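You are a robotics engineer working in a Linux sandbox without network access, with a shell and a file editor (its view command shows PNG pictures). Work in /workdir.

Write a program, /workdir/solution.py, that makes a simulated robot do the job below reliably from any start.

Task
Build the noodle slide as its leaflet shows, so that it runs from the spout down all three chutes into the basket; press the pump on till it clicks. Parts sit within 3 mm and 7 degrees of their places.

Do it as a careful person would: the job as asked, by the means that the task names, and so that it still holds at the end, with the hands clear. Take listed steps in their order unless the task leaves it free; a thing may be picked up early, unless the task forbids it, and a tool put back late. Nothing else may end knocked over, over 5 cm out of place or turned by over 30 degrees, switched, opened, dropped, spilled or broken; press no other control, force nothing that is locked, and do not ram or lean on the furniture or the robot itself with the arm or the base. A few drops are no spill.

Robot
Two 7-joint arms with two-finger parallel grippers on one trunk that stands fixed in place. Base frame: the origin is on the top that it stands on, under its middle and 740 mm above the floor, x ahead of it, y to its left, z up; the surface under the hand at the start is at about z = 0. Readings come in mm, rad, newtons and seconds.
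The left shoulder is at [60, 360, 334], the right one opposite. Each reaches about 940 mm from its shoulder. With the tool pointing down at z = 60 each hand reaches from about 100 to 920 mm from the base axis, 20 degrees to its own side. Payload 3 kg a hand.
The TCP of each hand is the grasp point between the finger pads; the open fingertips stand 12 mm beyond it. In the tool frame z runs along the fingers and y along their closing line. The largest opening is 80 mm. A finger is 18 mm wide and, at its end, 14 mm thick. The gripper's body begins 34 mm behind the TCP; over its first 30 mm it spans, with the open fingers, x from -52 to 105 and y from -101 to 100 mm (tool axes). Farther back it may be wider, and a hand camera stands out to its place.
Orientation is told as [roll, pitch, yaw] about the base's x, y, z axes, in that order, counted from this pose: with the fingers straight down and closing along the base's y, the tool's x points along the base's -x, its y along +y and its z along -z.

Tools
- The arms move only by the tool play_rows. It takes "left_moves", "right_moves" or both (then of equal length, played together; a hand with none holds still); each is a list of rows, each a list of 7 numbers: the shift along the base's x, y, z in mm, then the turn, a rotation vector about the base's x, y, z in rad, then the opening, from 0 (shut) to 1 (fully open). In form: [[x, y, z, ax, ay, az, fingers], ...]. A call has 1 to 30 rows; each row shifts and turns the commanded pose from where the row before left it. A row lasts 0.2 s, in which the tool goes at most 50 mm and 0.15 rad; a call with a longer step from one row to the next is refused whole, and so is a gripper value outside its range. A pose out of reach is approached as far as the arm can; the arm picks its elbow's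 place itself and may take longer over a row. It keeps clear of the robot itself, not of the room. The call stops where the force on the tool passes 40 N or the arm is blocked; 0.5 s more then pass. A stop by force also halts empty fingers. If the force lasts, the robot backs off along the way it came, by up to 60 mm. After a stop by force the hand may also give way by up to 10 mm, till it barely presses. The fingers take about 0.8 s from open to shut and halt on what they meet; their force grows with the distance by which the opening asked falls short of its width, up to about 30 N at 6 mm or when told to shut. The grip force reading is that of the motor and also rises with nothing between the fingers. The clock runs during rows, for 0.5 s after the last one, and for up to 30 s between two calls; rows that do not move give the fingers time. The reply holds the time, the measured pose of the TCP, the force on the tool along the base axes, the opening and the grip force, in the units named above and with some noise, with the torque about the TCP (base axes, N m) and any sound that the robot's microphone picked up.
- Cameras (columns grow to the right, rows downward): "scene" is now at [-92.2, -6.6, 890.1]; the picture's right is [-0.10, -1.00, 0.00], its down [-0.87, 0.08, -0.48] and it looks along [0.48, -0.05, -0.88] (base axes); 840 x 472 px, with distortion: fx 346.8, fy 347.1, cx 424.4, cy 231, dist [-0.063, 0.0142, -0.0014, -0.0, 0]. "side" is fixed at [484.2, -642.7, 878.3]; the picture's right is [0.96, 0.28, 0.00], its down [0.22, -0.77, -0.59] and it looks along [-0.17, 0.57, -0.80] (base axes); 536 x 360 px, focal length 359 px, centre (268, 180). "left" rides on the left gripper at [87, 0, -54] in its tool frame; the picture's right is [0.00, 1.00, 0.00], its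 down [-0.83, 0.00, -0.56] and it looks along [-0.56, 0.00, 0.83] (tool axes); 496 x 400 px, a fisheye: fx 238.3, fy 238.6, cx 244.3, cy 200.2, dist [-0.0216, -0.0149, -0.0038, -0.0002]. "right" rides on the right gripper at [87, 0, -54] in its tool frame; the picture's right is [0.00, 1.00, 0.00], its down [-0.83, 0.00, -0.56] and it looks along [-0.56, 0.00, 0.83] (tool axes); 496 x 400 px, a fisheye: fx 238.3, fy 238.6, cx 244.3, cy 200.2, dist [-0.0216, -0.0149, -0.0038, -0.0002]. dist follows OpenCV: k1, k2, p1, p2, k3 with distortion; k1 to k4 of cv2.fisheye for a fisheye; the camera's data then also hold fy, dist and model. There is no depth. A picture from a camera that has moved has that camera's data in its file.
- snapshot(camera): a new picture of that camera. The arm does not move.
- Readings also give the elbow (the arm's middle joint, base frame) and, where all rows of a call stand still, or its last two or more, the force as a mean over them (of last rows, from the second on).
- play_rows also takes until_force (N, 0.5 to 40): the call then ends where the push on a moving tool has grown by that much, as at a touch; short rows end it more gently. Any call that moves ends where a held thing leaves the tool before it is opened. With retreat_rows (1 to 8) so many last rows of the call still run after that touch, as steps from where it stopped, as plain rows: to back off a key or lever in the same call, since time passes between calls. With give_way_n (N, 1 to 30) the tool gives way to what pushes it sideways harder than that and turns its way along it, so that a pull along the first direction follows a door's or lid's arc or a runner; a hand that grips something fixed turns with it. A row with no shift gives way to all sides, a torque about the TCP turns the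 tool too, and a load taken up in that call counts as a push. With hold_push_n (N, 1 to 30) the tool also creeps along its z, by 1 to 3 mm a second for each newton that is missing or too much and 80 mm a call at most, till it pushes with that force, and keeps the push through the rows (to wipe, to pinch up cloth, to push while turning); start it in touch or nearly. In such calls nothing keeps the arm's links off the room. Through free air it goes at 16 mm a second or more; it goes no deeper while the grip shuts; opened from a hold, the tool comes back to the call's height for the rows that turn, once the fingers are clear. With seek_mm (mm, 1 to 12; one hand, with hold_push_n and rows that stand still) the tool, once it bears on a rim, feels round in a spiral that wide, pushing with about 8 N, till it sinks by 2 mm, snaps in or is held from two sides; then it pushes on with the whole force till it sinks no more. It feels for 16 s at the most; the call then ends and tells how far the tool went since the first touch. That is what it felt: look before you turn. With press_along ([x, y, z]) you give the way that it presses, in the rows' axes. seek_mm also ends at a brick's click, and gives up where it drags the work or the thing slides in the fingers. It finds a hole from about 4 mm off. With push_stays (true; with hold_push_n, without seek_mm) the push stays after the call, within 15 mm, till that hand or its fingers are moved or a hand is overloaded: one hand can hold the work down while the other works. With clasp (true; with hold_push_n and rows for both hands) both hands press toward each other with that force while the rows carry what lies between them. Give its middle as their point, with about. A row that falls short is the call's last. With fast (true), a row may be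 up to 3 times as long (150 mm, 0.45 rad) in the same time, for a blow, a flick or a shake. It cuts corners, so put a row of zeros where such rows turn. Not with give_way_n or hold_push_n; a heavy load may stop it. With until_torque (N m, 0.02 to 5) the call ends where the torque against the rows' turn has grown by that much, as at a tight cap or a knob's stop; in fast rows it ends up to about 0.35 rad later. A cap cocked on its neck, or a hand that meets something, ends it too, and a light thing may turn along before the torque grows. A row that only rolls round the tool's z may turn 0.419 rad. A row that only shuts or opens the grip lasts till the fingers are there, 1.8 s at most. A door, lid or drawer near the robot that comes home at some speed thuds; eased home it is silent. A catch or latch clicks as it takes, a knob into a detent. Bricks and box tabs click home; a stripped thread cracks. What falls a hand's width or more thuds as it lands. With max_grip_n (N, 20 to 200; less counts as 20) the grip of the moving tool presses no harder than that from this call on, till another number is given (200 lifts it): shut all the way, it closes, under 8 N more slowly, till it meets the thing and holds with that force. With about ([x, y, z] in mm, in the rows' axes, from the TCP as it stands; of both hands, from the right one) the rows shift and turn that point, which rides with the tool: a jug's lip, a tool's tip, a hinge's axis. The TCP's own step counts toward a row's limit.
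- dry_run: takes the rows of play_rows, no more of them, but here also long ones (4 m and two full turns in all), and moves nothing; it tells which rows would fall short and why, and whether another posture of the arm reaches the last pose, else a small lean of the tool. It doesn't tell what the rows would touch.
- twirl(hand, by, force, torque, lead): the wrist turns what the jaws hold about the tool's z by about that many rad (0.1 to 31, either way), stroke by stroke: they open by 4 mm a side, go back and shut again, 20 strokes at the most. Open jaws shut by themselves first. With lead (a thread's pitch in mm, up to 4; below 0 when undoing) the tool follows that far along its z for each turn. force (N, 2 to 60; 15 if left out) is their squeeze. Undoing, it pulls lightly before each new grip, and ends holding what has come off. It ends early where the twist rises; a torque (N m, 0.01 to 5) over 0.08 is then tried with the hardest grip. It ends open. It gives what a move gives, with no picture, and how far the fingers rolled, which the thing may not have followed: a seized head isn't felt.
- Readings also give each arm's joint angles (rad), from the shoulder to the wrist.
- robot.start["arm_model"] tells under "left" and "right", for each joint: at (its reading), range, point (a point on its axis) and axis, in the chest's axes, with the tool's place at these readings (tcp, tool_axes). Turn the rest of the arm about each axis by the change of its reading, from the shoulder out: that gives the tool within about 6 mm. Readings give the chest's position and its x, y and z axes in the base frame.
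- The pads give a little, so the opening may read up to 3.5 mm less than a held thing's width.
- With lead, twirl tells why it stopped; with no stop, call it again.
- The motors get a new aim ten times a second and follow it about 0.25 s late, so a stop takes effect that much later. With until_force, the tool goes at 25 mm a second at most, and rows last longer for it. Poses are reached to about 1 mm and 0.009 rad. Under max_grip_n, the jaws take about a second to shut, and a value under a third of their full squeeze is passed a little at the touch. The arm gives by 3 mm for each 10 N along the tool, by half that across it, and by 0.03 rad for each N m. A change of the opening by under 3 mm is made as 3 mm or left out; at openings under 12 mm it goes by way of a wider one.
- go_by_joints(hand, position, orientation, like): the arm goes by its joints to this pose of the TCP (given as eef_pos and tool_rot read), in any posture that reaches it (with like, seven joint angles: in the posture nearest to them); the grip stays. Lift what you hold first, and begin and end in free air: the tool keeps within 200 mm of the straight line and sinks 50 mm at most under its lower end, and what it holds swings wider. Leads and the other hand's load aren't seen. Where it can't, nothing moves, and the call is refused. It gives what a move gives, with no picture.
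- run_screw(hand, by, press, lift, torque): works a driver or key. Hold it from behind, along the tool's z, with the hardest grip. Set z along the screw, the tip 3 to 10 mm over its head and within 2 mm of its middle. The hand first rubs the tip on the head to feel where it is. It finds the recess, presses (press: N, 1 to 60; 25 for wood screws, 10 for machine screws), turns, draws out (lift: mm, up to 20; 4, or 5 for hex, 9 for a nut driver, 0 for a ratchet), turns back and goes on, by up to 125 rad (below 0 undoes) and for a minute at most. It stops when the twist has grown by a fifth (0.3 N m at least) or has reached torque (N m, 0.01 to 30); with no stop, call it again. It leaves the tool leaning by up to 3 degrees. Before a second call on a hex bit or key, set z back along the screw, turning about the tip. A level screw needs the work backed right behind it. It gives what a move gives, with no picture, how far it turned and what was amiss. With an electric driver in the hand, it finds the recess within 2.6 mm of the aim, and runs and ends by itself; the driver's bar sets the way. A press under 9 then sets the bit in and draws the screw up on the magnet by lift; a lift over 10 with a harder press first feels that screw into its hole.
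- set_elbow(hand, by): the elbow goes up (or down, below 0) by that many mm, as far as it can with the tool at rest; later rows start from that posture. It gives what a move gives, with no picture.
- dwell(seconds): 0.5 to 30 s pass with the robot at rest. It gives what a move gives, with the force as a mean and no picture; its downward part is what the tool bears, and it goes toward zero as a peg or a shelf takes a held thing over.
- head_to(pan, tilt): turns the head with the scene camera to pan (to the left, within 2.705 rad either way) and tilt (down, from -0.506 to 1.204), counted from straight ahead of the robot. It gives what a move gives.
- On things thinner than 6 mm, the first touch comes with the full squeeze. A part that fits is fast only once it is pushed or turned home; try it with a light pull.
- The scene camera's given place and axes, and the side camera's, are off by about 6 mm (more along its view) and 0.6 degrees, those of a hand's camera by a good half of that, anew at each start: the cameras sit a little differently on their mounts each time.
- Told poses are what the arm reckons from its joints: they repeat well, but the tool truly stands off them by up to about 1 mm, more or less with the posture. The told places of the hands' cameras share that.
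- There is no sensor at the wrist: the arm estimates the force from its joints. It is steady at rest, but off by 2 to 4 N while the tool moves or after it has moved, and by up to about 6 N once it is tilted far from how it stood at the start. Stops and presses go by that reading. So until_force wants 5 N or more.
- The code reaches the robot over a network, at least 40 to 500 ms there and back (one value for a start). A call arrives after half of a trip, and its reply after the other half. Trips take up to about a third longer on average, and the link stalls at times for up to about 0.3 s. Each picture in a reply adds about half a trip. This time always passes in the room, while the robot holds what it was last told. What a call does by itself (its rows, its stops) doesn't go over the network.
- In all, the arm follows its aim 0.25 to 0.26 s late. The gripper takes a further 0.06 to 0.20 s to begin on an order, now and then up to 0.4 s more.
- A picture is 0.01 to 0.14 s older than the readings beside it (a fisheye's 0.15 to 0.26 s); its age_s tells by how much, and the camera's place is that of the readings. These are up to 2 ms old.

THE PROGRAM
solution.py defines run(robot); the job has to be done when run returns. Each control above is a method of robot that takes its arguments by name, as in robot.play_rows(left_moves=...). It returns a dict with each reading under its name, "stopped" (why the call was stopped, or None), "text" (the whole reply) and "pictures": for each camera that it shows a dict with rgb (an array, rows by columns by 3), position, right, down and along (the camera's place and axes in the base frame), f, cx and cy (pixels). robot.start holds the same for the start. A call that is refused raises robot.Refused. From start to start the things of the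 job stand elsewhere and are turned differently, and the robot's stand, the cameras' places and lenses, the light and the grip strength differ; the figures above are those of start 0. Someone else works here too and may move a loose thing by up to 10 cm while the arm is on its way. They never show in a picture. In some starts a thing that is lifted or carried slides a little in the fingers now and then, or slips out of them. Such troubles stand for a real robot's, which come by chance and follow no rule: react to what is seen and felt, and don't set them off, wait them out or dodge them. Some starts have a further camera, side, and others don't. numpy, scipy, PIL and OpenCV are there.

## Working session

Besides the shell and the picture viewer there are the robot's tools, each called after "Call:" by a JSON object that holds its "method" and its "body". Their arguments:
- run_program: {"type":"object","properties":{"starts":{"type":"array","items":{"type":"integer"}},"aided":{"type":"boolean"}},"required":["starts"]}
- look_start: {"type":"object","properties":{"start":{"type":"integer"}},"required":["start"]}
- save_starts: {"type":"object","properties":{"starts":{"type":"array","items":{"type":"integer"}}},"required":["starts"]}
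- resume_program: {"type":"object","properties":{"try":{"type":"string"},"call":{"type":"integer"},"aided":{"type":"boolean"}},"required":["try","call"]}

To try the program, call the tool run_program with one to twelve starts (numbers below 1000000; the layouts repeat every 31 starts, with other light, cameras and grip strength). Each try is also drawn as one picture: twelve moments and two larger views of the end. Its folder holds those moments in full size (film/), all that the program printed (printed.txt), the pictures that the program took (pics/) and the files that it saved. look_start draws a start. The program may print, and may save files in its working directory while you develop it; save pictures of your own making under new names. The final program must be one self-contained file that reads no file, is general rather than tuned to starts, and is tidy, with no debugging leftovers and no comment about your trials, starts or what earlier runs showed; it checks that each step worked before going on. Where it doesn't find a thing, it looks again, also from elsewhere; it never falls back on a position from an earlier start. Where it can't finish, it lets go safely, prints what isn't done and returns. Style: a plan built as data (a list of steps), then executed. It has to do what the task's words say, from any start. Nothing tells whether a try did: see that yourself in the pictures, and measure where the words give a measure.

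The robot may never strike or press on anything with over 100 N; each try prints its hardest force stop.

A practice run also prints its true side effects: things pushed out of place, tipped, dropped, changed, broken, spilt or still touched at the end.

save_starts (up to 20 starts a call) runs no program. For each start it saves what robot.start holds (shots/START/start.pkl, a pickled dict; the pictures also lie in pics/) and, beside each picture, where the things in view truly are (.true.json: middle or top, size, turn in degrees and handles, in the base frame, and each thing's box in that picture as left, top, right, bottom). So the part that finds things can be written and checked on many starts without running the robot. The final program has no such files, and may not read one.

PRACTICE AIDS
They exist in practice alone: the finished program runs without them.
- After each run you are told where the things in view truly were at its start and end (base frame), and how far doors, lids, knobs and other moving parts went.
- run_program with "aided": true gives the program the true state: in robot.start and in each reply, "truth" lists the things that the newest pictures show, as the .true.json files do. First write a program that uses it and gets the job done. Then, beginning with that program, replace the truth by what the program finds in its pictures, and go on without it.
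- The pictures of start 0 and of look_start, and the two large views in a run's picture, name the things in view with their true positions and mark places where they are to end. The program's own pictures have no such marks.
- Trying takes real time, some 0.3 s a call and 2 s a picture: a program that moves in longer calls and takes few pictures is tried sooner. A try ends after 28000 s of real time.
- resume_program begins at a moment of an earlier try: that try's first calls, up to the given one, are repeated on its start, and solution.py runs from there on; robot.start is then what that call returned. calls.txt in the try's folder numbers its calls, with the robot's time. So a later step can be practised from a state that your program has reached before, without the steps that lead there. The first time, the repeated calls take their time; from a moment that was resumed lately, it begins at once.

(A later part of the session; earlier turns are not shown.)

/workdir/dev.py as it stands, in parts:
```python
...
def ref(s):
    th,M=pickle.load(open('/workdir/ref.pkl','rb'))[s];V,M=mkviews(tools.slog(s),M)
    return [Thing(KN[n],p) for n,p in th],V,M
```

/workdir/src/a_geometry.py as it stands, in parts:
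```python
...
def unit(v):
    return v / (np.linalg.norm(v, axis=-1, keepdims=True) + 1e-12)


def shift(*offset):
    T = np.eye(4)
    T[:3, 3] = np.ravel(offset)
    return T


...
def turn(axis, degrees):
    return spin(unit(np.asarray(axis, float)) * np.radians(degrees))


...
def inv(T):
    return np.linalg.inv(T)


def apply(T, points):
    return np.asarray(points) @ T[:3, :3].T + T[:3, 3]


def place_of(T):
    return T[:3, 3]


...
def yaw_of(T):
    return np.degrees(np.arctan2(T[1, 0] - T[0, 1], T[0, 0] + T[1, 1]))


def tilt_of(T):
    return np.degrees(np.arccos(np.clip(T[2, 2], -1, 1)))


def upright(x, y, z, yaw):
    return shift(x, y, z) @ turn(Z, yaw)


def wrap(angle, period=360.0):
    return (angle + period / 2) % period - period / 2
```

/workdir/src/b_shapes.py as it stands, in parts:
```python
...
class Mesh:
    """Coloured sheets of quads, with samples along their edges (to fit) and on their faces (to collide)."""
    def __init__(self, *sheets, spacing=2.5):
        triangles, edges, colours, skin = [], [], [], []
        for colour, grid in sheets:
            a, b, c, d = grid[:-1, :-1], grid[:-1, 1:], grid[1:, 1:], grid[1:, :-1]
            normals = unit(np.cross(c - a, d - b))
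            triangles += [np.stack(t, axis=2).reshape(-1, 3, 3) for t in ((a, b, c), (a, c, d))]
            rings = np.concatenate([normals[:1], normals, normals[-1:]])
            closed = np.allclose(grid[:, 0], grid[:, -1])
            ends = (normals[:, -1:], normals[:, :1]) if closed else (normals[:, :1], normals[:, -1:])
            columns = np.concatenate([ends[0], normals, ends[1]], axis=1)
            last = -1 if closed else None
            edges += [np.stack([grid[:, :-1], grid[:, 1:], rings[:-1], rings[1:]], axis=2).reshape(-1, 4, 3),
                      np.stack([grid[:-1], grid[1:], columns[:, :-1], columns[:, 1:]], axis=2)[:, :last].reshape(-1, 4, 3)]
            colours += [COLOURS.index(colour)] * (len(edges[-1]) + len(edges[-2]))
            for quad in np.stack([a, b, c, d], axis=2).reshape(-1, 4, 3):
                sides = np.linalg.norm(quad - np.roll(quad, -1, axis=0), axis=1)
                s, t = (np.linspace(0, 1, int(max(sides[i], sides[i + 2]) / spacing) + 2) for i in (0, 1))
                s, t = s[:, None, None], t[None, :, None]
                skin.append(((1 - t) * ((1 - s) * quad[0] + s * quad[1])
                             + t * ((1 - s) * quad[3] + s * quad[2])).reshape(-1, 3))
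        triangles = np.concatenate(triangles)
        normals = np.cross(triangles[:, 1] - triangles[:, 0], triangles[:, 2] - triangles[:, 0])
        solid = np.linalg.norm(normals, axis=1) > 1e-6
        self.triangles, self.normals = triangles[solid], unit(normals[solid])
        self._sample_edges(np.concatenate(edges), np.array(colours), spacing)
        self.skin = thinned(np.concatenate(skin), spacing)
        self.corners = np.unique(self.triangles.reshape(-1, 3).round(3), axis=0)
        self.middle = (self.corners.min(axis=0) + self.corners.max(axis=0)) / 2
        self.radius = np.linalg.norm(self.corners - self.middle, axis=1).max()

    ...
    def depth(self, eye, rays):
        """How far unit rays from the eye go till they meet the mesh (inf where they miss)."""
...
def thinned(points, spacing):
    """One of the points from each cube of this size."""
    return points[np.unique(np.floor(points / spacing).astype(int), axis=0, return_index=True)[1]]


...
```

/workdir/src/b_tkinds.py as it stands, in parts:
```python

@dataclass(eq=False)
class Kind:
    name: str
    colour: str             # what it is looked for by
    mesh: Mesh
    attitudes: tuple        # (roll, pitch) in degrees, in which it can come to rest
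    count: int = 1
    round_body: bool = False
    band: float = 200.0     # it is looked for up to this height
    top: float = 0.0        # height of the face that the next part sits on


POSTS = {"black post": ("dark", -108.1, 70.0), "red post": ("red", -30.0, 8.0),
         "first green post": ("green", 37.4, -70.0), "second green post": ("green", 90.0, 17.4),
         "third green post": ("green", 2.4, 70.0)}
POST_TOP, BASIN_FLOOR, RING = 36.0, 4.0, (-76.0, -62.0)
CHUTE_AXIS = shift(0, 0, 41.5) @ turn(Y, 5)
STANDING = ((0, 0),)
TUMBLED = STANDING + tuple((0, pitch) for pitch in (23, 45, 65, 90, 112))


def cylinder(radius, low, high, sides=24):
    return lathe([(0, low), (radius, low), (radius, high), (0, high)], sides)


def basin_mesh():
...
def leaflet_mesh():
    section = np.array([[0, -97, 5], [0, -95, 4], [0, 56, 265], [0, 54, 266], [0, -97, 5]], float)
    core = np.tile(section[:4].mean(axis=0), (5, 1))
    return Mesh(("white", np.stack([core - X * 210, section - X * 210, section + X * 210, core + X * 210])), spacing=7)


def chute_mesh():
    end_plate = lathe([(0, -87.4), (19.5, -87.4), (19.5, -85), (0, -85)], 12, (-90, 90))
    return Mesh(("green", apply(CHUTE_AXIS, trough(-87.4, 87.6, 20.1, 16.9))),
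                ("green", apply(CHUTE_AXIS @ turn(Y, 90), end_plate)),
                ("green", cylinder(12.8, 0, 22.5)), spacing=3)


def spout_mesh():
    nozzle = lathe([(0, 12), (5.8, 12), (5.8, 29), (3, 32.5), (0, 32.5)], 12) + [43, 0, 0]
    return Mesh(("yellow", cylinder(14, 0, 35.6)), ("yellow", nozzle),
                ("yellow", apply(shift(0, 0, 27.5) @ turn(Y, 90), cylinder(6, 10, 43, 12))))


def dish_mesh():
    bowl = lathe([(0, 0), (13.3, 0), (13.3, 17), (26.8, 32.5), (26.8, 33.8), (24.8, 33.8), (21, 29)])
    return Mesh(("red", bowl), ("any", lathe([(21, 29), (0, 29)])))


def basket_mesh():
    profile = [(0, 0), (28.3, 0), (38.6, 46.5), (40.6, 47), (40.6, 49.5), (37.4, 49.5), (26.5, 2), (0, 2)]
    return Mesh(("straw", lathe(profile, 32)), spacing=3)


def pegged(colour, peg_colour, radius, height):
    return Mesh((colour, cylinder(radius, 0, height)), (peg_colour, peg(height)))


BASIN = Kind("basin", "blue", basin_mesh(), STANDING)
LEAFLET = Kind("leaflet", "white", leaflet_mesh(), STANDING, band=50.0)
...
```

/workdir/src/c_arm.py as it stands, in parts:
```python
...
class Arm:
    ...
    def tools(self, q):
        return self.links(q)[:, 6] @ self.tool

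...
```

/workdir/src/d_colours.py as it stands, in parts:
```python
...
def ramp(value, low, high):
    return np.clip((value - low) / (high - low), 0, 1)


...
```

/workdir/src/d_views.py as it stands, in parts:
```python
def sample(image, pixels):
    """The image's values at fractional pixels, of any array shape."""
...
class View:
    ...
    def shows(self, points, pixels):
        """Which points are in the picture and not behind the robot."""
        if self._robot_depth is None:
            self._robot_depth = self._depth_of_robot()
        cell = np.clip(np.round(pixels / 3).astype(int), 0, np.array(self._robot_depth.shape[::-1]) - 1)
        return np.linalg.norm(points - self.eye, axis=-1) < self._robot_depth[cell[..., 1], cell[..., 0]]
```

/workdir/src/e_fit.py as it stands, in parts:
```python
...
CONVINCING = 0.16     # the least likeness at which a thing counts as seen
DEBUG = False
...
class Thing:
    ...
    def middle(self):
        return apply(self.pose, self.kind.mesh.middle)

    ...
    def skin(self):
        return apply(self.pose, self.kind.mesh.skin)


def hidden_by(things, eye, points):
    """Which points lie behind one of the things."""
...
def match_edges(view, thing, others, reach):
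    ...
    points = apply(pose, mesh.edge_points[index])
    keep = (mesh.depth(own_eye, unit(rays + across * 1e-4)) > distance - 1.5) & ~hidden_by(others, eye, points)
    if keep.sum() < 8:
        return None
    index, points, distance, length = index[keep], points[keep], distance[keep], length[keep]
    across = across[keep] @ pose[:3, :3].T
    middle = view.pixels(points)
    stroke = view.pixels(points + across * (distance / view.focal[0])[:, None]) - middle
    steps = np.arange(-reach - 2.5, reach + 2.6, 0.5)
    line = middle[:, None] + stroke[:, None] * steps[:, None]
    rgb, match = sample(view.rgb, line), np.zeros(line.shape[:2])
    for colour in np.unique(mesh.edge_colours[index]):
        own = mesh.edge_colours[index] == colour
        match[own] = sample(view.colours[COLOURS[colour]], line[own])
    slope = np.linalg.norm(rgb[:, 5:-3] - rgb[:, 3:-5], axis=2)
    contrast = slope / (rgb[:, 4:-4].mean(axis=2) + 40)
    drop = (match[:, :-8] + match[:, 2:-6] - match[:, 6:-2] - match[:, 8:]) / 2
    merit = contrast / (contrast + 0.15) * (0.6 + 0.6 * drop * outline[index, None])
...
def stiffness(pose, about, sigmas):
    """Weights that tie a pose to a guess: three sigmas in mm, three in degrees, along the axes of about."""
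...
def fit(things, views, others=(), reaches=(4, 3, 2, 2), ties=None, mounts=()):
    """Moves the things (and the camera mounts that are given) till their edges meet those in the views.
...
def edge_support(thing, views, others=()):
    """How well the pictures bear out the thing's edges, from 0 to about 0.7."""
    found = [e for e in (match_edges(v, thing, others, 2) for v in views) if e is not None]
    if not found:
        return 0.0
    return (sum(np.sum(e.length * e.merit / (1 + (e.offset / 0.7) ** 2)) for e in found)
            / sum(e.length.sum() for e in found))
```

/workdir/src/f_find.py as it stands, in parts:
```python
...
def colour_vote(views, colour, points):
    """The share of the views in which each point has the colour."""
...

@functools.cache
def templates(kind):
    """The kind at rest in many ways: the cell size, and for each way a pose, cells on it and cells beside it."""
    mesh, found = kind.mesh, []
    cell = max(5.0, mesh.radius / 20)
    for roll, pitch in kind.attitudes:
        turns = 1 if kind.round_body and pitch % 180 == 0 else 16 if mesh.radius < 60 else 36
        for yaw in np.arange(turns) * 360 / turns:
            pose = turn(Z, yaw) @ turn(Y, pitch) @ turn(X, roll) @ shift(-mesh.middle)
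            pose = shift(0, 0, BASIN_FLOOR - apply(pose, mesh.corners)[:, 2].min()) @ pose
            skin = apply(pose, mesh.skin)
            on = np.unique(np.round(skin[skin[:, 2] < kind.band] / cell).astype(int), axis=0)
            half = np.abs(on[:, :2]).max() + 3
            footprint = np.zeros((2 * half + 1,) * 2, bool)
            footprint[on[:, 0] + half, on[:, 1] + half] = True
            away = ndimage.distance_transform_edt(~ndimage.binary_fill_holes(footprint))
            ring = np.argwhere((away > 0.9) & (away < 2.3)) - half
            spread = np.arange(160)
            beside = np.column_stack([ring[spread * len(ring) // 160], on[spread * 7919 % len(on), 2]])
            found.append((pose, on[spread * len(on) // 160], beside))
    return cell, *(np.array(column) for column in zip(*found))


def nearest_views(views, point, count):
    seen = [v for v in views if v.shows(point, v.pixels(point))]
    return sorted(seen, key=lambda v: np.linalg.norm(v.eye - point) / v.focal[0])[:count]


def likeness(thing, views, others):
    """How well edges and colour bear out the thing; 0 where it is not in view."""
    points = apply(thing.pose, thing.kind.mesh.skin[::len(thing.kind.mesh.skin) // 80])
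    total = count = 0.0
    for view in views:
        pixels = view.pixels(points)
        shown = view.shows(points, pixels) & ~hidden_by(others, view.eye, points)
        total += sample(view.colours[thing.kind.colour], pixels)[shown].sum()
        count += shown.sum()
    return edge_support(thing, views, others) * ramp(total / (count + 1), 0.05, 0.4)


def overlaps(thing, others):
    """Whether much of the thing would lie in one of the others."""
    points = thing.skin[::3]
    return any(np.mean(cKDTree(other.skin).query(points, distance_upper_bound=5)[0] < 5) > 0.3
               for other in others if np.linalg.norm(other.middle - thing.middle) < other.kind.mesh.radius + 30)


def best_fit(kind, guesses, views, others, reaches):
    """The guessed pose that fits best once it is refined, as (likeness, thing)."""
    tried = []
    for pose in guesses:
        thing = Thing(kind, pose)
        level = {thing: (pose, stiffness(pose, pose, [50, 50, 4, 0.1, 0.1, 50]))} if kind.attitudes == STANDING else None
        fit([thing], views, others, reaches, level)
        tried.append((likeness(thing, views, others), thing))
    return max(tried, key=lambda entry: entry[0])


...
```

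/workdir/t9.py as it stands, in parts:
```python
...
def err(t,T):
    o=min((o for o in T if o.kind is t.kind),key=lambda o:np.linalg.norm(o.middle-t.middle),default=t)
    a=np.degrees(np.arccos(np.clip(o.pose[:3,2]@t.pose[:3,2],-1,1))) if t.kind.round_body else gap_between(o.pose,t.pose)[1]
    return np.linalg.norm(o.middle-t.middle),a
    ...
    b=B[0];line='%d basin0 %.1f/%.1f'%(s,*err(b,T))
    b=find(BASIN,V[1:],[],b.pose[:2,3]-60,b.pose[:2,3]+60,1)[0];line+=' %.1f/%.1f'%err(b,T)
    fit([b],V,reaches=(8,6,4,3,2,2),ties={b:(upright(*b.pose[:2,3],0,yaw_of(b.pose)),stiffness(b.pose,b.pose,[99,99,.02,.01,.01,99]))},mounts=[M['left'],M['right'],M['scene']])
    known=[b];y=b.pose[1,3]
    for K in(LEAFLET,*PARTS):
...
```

View /workdir/tmp/a.png

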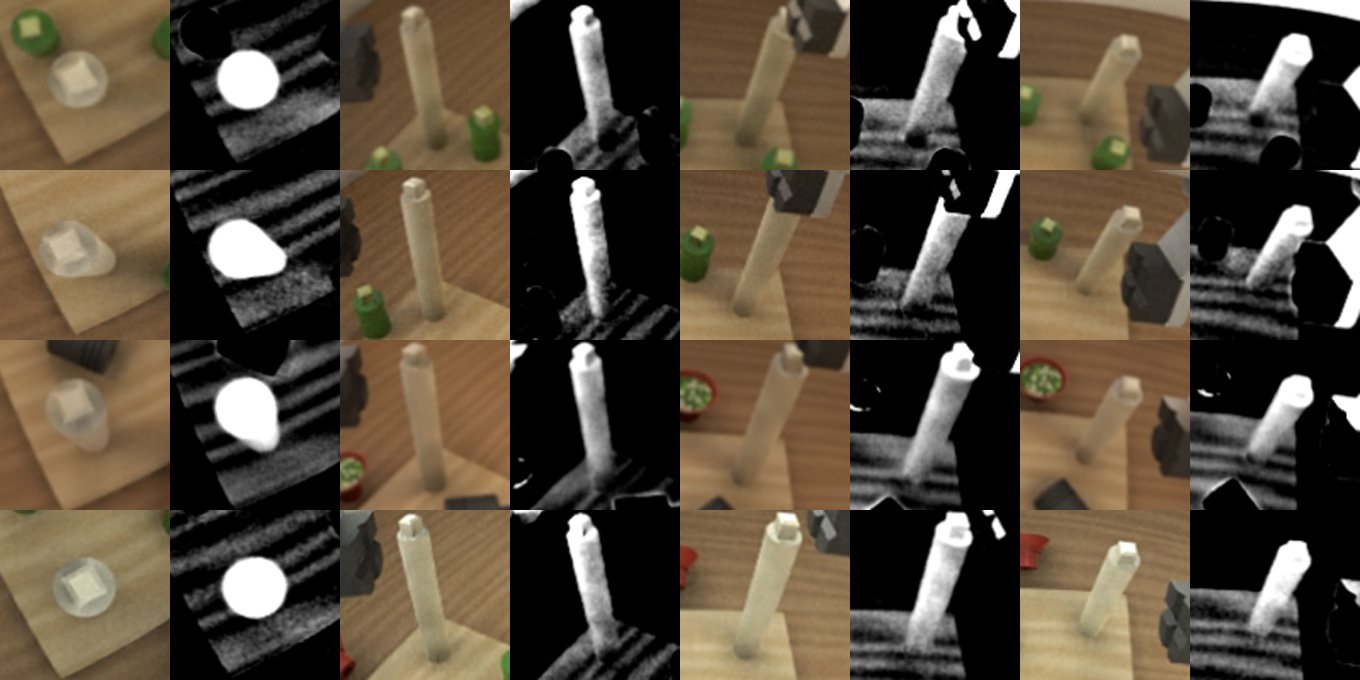

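```bash
cd /workdir; python - <<'EOF'
s=open('src/b_shapes.py').read()
s=s.replace("triangles, edges, colours, skin = [], [], [], []","triangles, edges, colours, skin = [], [], [], {}")
s=s.replace("""                skin.append(((1 - t) * ((1 - s) * quad[0] + s * quad[1])
                             + t * ((1 - s) * quad[3] + s * quad[2])).reshape(-1, 3))""","""                patch = (1 - t) * ((1 - s) * quad[0] + s * quad[1]) + t * ((1 - s) * quad[3] + s * quad[2])
                skin.setdefault(colour, []).append(patch.reshape(-1, 3))""")
s=s.replace("        self.skin = thinned(np.concatenate(skin), spacing)\n","        self.patches = {colour: thinned(np.concatenate(points), spacing) for colour, points in skin.items()}\n        self.skin = np.concatenate(list(self.patches.values()))\n")
open('src/b_shapes.py','w').write(s)
s=open('src/f_find.py').read()
a=s.index("def likeness");b=s.index("def overlaps")
s=s[:a]+'''def likeness(thing, views, others):
    """How well edges and colours bear out the thing; 0 where it is not in view."""
    mesh, fills = thing.kind.mesh, []
    for colour, patch in mesh.patches.items():
        own = patch[::len(patch) // 60 + 1]
        points = apply(thing.pose, own)
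        total = count = 0.0
        for view in views:
            pixels, eye = view.pixels(points), apply(inv(thing.pose), view.eye)
            shown = view.shows(points, pixels) & ~hidden_by(others, view.eye, points)
            shown &= mesh.depth(eye, unit(own - eye)) > np.linalg.norm(own - eye, axis=1) - 12
            total += sample(view.colours[colour], pixels)[shown].sum()
            count += shown.sum()
        if colour == thing.kind.colour:
            main = ramp(total / (count + 1), 0.1, 0.5)
        if count > 5 and colour != "any":
            fills.append(ramp(total / count, -0.3, 0.4))
    return edge_support(thing, views, others) * main * np.mean(fills or 0)


'''+s[b:]
a=s.index("def best_fit")
s=s[:a]+'''def upright_tie(thing, z, give):
    """Ties a thing to standing straight at a height, within so many mm."""
    guess = upright(*place_of(thing.pose)[:2], z, yaw_of(thing.pose))
    return {thing: (guess, stiffness(thing.pose, guess, [100, 100, give, 0.05, 0.05, 100]))}


def best_fit(kind, guesses, views, others, reaches):
    """The guessed pose that fits best once it is refined, as (likeness, thing)."""
    tried = []
    for pose in guesses:
        thing = Thing(kind, pose)
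        fit([thing], views, others, reaches, None if kind in PARTS else upright_tie(thing, 0, 0.05))
        tried.append((likeness(thing, views, others), thing))
    return max(tried, key=lambda entry: entry[0])


def find(kind, views, known, low, high, wanted):
    """Up to so many things of a kind, other than the known ones, between two corners on the table."""
    cell, poses, on, beside = templates(kind)
    margin = np.abs(beside[..., :2]).max()
    xs, ys = (np.arange(a - margin * cell, b + (margin + 1) * cell, cell) for a, b in zip(low, high))
    grid = np.stack(np.meshgrid(xs, ys, np.arange(on[..., 2].max() + 1) * cell, indexing="ij"), axis=-1)
    coarse = grid[1::3, 1::3, ::2]
    rough = colour_vote(views, kind.colour, coarse.reshape(-1, 3)).reshape(coarse.shape[:3])
    likely = cv2.resize(np.uint8(ndimage.maximum_filter(rough.max(axis=2), 3) > 0.2), grid.shape[1::-1]) > 0
    vote = np.zeros(grid.shape[:3], np.float32)
    vote[likely] = colour_vote(views, kind.colour, grid[likely].reshape(-1, 3)).reshape(-1, grid.shape[2])
    for thing in known:
        cells = np.round((thing.skin - grid[0, 0, 0]) / cell).astype(int)
        vote[tuple(cells[((cells >= 0) & (cells < vote.shape)).all(axis=1)].T)] = -1
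    vote[ndimage.minimum_filter(vote, 3) < 0] = 0
    spots = np.argwhere(vote.max(axis=2)[margin:-margin, margin:-margin] > (0.4 if kind in PARTS else -1)) + margin
    strides = np.array(vote.strides) // vote.itemsize
    index, flat = (spots @ strides[:2])[:, None], vote.ravel()
    scores = np.array([flat[index + a].mean(axis=1) - flat[index + b].mean(axis=1)
                       for a, b in zip(on @ strides, beside @ strides)])
    places = grid[spots[:, 0], spots[:, 1], 0]
    found = []
    for _ in range(wanted + 5):
        if scores.max(initial=0) < 0.12 or sum(score > 1.5 * CONVINCING for score, _ in found) == wanted:
            break
        near = np.linalg.norm(places - places[scores.max(axis=0).argmax()], axis=1) < 12 + kind.mesh.radius / 5
        local = np.where(near, scores, 0)
        guesses = [shift(places[local[k].argmax()]) @ poses[k] for k in np.argsort(-local.max(axis=1))[:14]]
        scores[:, near] = 0
        close = nearest_views(views, apply(guesses[0], kind.mesh.middle), 7)
        others = known + [thing for _, thing in found]
        _, thing = best_fit(kind, guesses, close, others, (1.4 * cell, cell, 3))
        score, thing = best_fit(kind, [thing.pose], close, others, (3, 2, 2))
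        DEBUG and print('   ',kind.name,round(local.max(),2),round(score,2),thing.middle.round(),len(close))
        if score > CONVINCING and not overlaps(thing, others):
            found.append((score, thing))
            scores[:, cKDTree(thing.skin[:, :2]).query(places[:, :2])[0] < 8] = 0
    return [thing for _, thing in sorted(found, key=lambda entry: -entry[0])[:wanted]]
'''
s=s.replace("np.arange(160)","np.arange(120)").replace("// 160","// 120")
open('src/f_find.py','w').write(s)
s=open('src/e_fit.py').read()
s=s.replace("    steps = np.arange(-reach - 2.5, reach + 2.6, 0.5)\n","    steps = np.arange(-round(2 * reach) - 5, round(2 * reach) + 6) / 2\n")
open('src/e_fit.py','w').write(s)
s=open('t9.py').read()
a=s.index("    b=find(BASIN,V[1:]");b=s.index("    known=[b]")
s=s[:a]+'''    b=best_fit(BASIN,[b.pose,b.pose@turn(Z,180)],V[1:],[],(14,10,7,5))[1];line+=' %.1f/%.1f'%err(b,T)
    fit([b],V,reaches=(8,6,4,3,2,2),ties=upright_tie(b,0,.02),mounts=[M['left'],M['right'],M['scene']]);line+=' %.1f/%.1f'%err(b,T)
'''+s[b:]
s=s.replace("        sc=[","        if K is LEAFLET and F: F=[best_fit(K,[F[0].pose@shift(d,0,0) for d in range(-180,181,20)],nearest_views(V,F[0].middle,7),known,(12,8,5,3))[1]]\n        sc=[")
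open('t9.py','w').write(s)
EOF
export OMP_NUM_THREADS=1 OPENBLAS_NUM_THREADS=1; (python t9.py "[0,3,6,14,18]" > tmp/o1 & python t9.py "[21,24,30,9,23]" > tmp/o2; wait); cat tmp/o1 tmp/o2
```

```text
0 basin0 6.4/0.8 1.9/0.2 0.1/0.0 | lea 0.34 0.0/0 | bas 0.24 0.6/6 | dis 0.31 0.5/1 | pum 0.38 0.5/1 | spo 0.33 0.3/2 | chu 0.39 1.4/179 | joi 0.28 0.6/1 | ris 0.29 0.7/0 t13
3 basin0 6.4/0.0 1.7/0.0 0.1/0.1 | lea 0.57 18.4/0 | bas 0.24 1.7/5 | dis 0.35 0.6/1 | pum 0.42 0.6/0 | spo 0.41 0.9/2 | chu 0.37 1.1/2 | joi 0.35 0.6/1 | ris 0.35 0.4/0 t11
6 basin0 7.2/0.0 2.1/0.1 0.1/0.1 | lea 0.57 0.0/0 | bas 0.31 1.8/3 | dis 0.39 1.4/4 | pum 0.35 0.5/4 | spo 0.41 0.4/2 | chu 0.41 1.4/180 | joi 0.37 0.7/2 | ris 0.27 0.2/0 t10
14 basin0 9.8/0.3 1.6/0.2 0.1/0.1 | lea 0.61 18.5/0 | bas 0.24 1.0/6 | dis 0.32 1.1/1 | pum 0.47 1.3/1 | spo 0.30 0.3/2 | chu 0.32 1.7/2 | joi 0.30 1.1/1 | ris 0.33 0.3/0 t11
18 basin0 8.6/0.1 2.0/0.1 0.2/0.1 | lea 0.47 18.1/0 | bas 0.25 1.7/1 | dis 0.29 0.2/1 | pum 0.35 1.3/7 | spo 0.35 0.4/2 | chu 0.40 2.0/3 | joi 0.29 3.6/2 | ris 0.32 0.8/0 t12
21 basin0 6.8/0.5 0.8/0.0 0.1/0.0 | lea 0.61 17.3/1 | bas 0.27 2.2/1 | dis 0.44 0.5/0 | pum 0.37 1.2/9 | spo 0.36 1.2/2 | chu 0.43 0.8/1 | joi 0.40 0.9/2 | ris 0.43 0.4/0 t12
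24 basin0 18.5/0.4 2.5/0.2 0.1/0.0 | lea 0.55 16.0/1 | bas 0.27 0.8/5 | dis 0.36 0.5/2 | pum 0.40 1.3/8 | spo 0.33 0.2/1 | chu 0.44 1.1/2 | joi 0.30 2.0/2 | ris 0.35 0.5/0 t12
30 basin0 12.2/0.0 3.2/0.2 0.0/0.0 | lea 0.57 17.2/0 | bas 0.22 2.2/3 | dis 0.20 0.7/3 | pum 0.36 0.5/1 | spo 0.31 0.5/2 | chu 0.27 1.1/2 | joi 0.27 1.1/1 | ris 0.27 0.4/0 t15
9 basin0 14.6/0.3 1.0/0.2 0.0/0.0 | lea 0.56 19.1/0 | bas 0.28 1.3/1 | dis 0.34 1.0/2 | pum 0.41 0.6/2 | spo 0.37 0.5/1 | chu 0.42 0.5/1 | joi 0.35 1.6/3 | ris 0.35 0.6/0 t11
23 basin0 5.4/0.5 2.4/0.2 0.1/0.0 | lea 0.53 17.6/1 | bas 0.26 2.4/4 | dis 0.34 1.2/1 | pum 0.31 0.6/20 | spo 0.42 0.4/1 | chu 0.39 0.6/1 | joi 0.32 1.2/1 | ris 0.40 0.2/0 t12
```

```bash
cd /workdir; python - <<'EOF'
s=open('src/b_tkinds.py').read()
a=s.index("@dataclass(eq=False)\nclass Kind");b=s.index("POSTS =")
s=s[:a]+'''@dataclass(eq=False)
class Grip:
    """A way to take a part: the pads' middle on the origin of the pose, closing along its y."""
    pose: np.ndarray
    width: float
    pitches: tuple          # degrees by which the hand may lean about the closing line
    cost: float = 0.0
    all_round: bool = True  # it may be turned about the part's axis


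@dataclass(eq=False)
class Kind:
    name: str
    colour: str             # what it is looked for by
    mesh: Mesh
    attitudes: tuple = ((0, 0),)    # (roll, pitch) in degrees, in which it can come to rest
    grips: tuple = ()
    rivals: tuple = ()      # moves of it that leave it looking much the same
    count: int = 1
    round_body: bool = False
    top: float = 0.0        # height of the face under its peg
    band: float = 200.0     # it is looked for up to this height


'''+s[b:]
a=s.index("BASIN = Kind")
s=s[:a]+'''def pegged_kind(name, colour, peg_colour, radius, height, low_grip, **more):
    grips = (Grip(shift(0, 0, height - 10), 2 * radius, STEEP), Grip(shift(0, 0, low_grip), 2 * radius, SIDEWAYS))
    end_for_end = shift(0, 0, height) @ turn(X, 180)
    return Kind(name, colour, Mesh((colour, cylinder(radius, 0, height)), (peg_colour, peg(height))), grips=grips,
                rivals=(end_for_end,), round_body=True, top=height, **more)


BASIN = Kind("basin", "blue", basin_mesh(), rivals=(turn(Z, 180),))
LEAFLET = Kind("leaflet", "white", leaflet_mesh(), band=50.0,
               rivals=tuple(shift(x, 0, 0) for x in range(-190, 191, 20)))
POST = {colour: pegged_kind("post", colour, colour, 15.1, POST_TOP, 0) for colour in ("dark", "red", "green")}
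JOINT = pegged_kind("joint", "green", "pale", 14.8, 42.0, 11, attitudes=TUMBLED, count=6)
PUMP = pegged_kind("pump", "dark", "dark", 20.0, 45.0, 12, attitudes=TUMBLED)
RISER = pegged_kind("riser", "white", "white", 12.0, 140.0, 80)
DISH = Kind("dish", "red", dish_mesh(), ((0, 0), (0, 30), (0, 69), (0, 180)), round_body=True,
            grips=(Grip(shift(0, 0, 33), 53.6, (0, 15, 30)), Grip(shift(0, 0, 5.5), 26.6, (75, 90, 105, 120, 150, 180))))
BASKET = Kind("basket", "straw", basket_mesh(), ((0, 0), (0, 13), (0, 76)), round_body=True,
              grips=(Grip(shift(0, 36, 39) @ turn(X, -12.5), 6.0, (0, 15, 30, 45)),))
SPOUT = Kind("spout", "yellow", spout_mesh(),
             ((0, 0), (0, 22), (0, -22), (25, 0), (-25, 0), (90, 10), (-90, 10), (180, 0)),
             grips=(Grip(shift(0, 0, 26), 28.0, STEEP), Grip(shift(0, 0, 9), 28.0, SIDEWAYS)))
CHUTE = Kind("chute", "green", chute_mesh(),
             ((0, 0), (0, 12), (0, -14), (0, -24), (22, 0), (-22, 0), (80, 0), (-80, 0), (180, -5)),
             grips=(*(Grip(CHUTE_AXIS @ shift(x, 0, -1), 40.0, (0, 15, 30), abs(x) / 20, all_round=False)
                      for x in (0, -20, 20, -40, 40)),
                    Grip(shift(0, 0, 8) @ turn(Z, 90), 25.6, SIDEWAYS, all_round=False)),
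             rivals=(turn(Z, 180), CHUTE_AXIS @ turn(Z, 180) @ inv(CHUTE_AXIS)), count=3)
PARTS = (BASKET, DISH, PUMP, SPOUT, CHUTE, JOINT, RISER)
'''
s=s.replace('''def pegged(colour, peg_colour, radius, height):
    return Mesh((colour, cylinder(radius, 0, height)), (peg_colour, peg(height)))


''','')
s=s.replace("STANDING = ((0, 0),)\nTUMBLED = STANDING + tuple((0, pitch) for pitch in (23, 45, 65, 90, 112))\n","TUMBLED = tuple((0, pitch) for pitch in (0, 23, 45, 65, 90, 112))\nSTEEP, SIDEWAYS = (0, 15, 30), (60, 75, 90, 105, 120, 135, 150, 180)\n")
open('src/b_tkinds.py','w').write(s)
s=open('src/f_find.py').read()
s=s.replace('''        score, thing = best_fit(kind, [thing.pose], close, others, (3, 2, 2))
''','''        rivals = [thing.pose @ rival for rival in (np.eye(4), *kind.rivals)]
        score, thing = best_fit(kind, rivals, close, others, (cell, 4, 3, 2, 2))
''')
s=s.replace("def find(kind","""def settle_peg(thing, views, others):
    \"\"\"Turns a round part about its axis to where its square peg fits the views best.\"\"\"
    alone = Kind("peg", thing.kind.colour, peg_mesh(thing.kind))
    angles = np.arange(0, 90, 5)
    support = [edge_support(Thing(alone, thing.pose @ turn(Z, a)), views, [thing, *others]) for a in angles]
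    smooth = ndimage.gaussian_filter1d(support, 0.8, mode="wrap")
    thing.pose = thing.pose @ turn(Z, wrap(angles[smooth.argmax()], 90))
    return smooth


def find(kind""")
s=s.replace("def nearest_views",'''@functools.cache
def peg_mesh(kind):
    return Mesh(("any", peg(kind.top)), spacing=1.5)


def nearest_views''')
open('src/f_find.py','w').write(s)
EOF
cat > t10.py <<'EOF'
from dev import *
for s in tools.SURVEYS:
    T,V,M=ref(s);out=[]
    for t in T:
        if t.kind in(JOINT,RISER,PUMP):
            p0=t.pose.copy();oth=[o for o in T if o is not t];vs=nearest_views(V,t.middle,7)
            fit([t],vs,oth,(2,2));p1=t.pose.copy()
            sm=settle_peg(t,vs,oth)
            out.append('%s%s%+.0f(%.1f)'%(t.kind.name[0],'' if tilt_of(p0)<5 else 'L',wrap(yaw_of(inv(p0)@t.pose),90),sm.max()/sm.mean()))
    print(s,*out)
EOF
python t10.py
```

```text
0 j+2(1.2) j-1(1.2) j+1(1.2) j+4(1.2) jL-1(1.1) j-0(1.2) r+4(1.2) pL+3(1.1)
3 j-0(1.2) j-0(1.3) j-1(1.3) jL-4(1.2) j-0(1.3) jL-0(1.3) r+0(1.2) pL-0(1.3)
6 j+2(1.3) jL+13(1.3) jL-6(1.3) j-1(1.2) jL+1(1.3) jL-3(1.2) r-0(1.3) pL-1(1.2)
9 jL-20(1.1) jL-0(1.3) j+1(1.2) j+2(1.2) jL-23(1.0) j-1(1.2) r+1(1.2) pL+0(1.3)
14 j+0(1.2) j+2(1.2) j+3(1.3) j+2(1.2) jL-20(1.2) j+2(1.2) r+1(1.2) pL+10(1.3)
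18 jL-26(1.1) j-1(1.3) jL+35(1.3) j-1(1.2) j+1(1.2) j+1(1.2) r+0(1.2) pL-10(1.1)
21 jL-30(1.2) j+1(1.2) j+1(1.2) j-1(1.3) j+1(1.3) jL-5(1.3) r-0(1.3) pL-1(1.4)
23 jL-29(1.2) jL-10(1.2) j+0(1.2) j+1(1.3) j+2(1.3) jL+39(1.1) r-1(1.3) pL-0(1.3)
24 jL+6(1.3) jL+5(1.2) j+2(1.2) jL+28(1.2) jL+1(1.4) jL+7(1.2) r+1(1.2) pL+1(1.2)
30 j-0(1.2) jL+4(1.4) j+1(1.2) j-0(1.2) j+0(1.2) j+7(1.1) r+1(1.2) pL+0(1.1)
```

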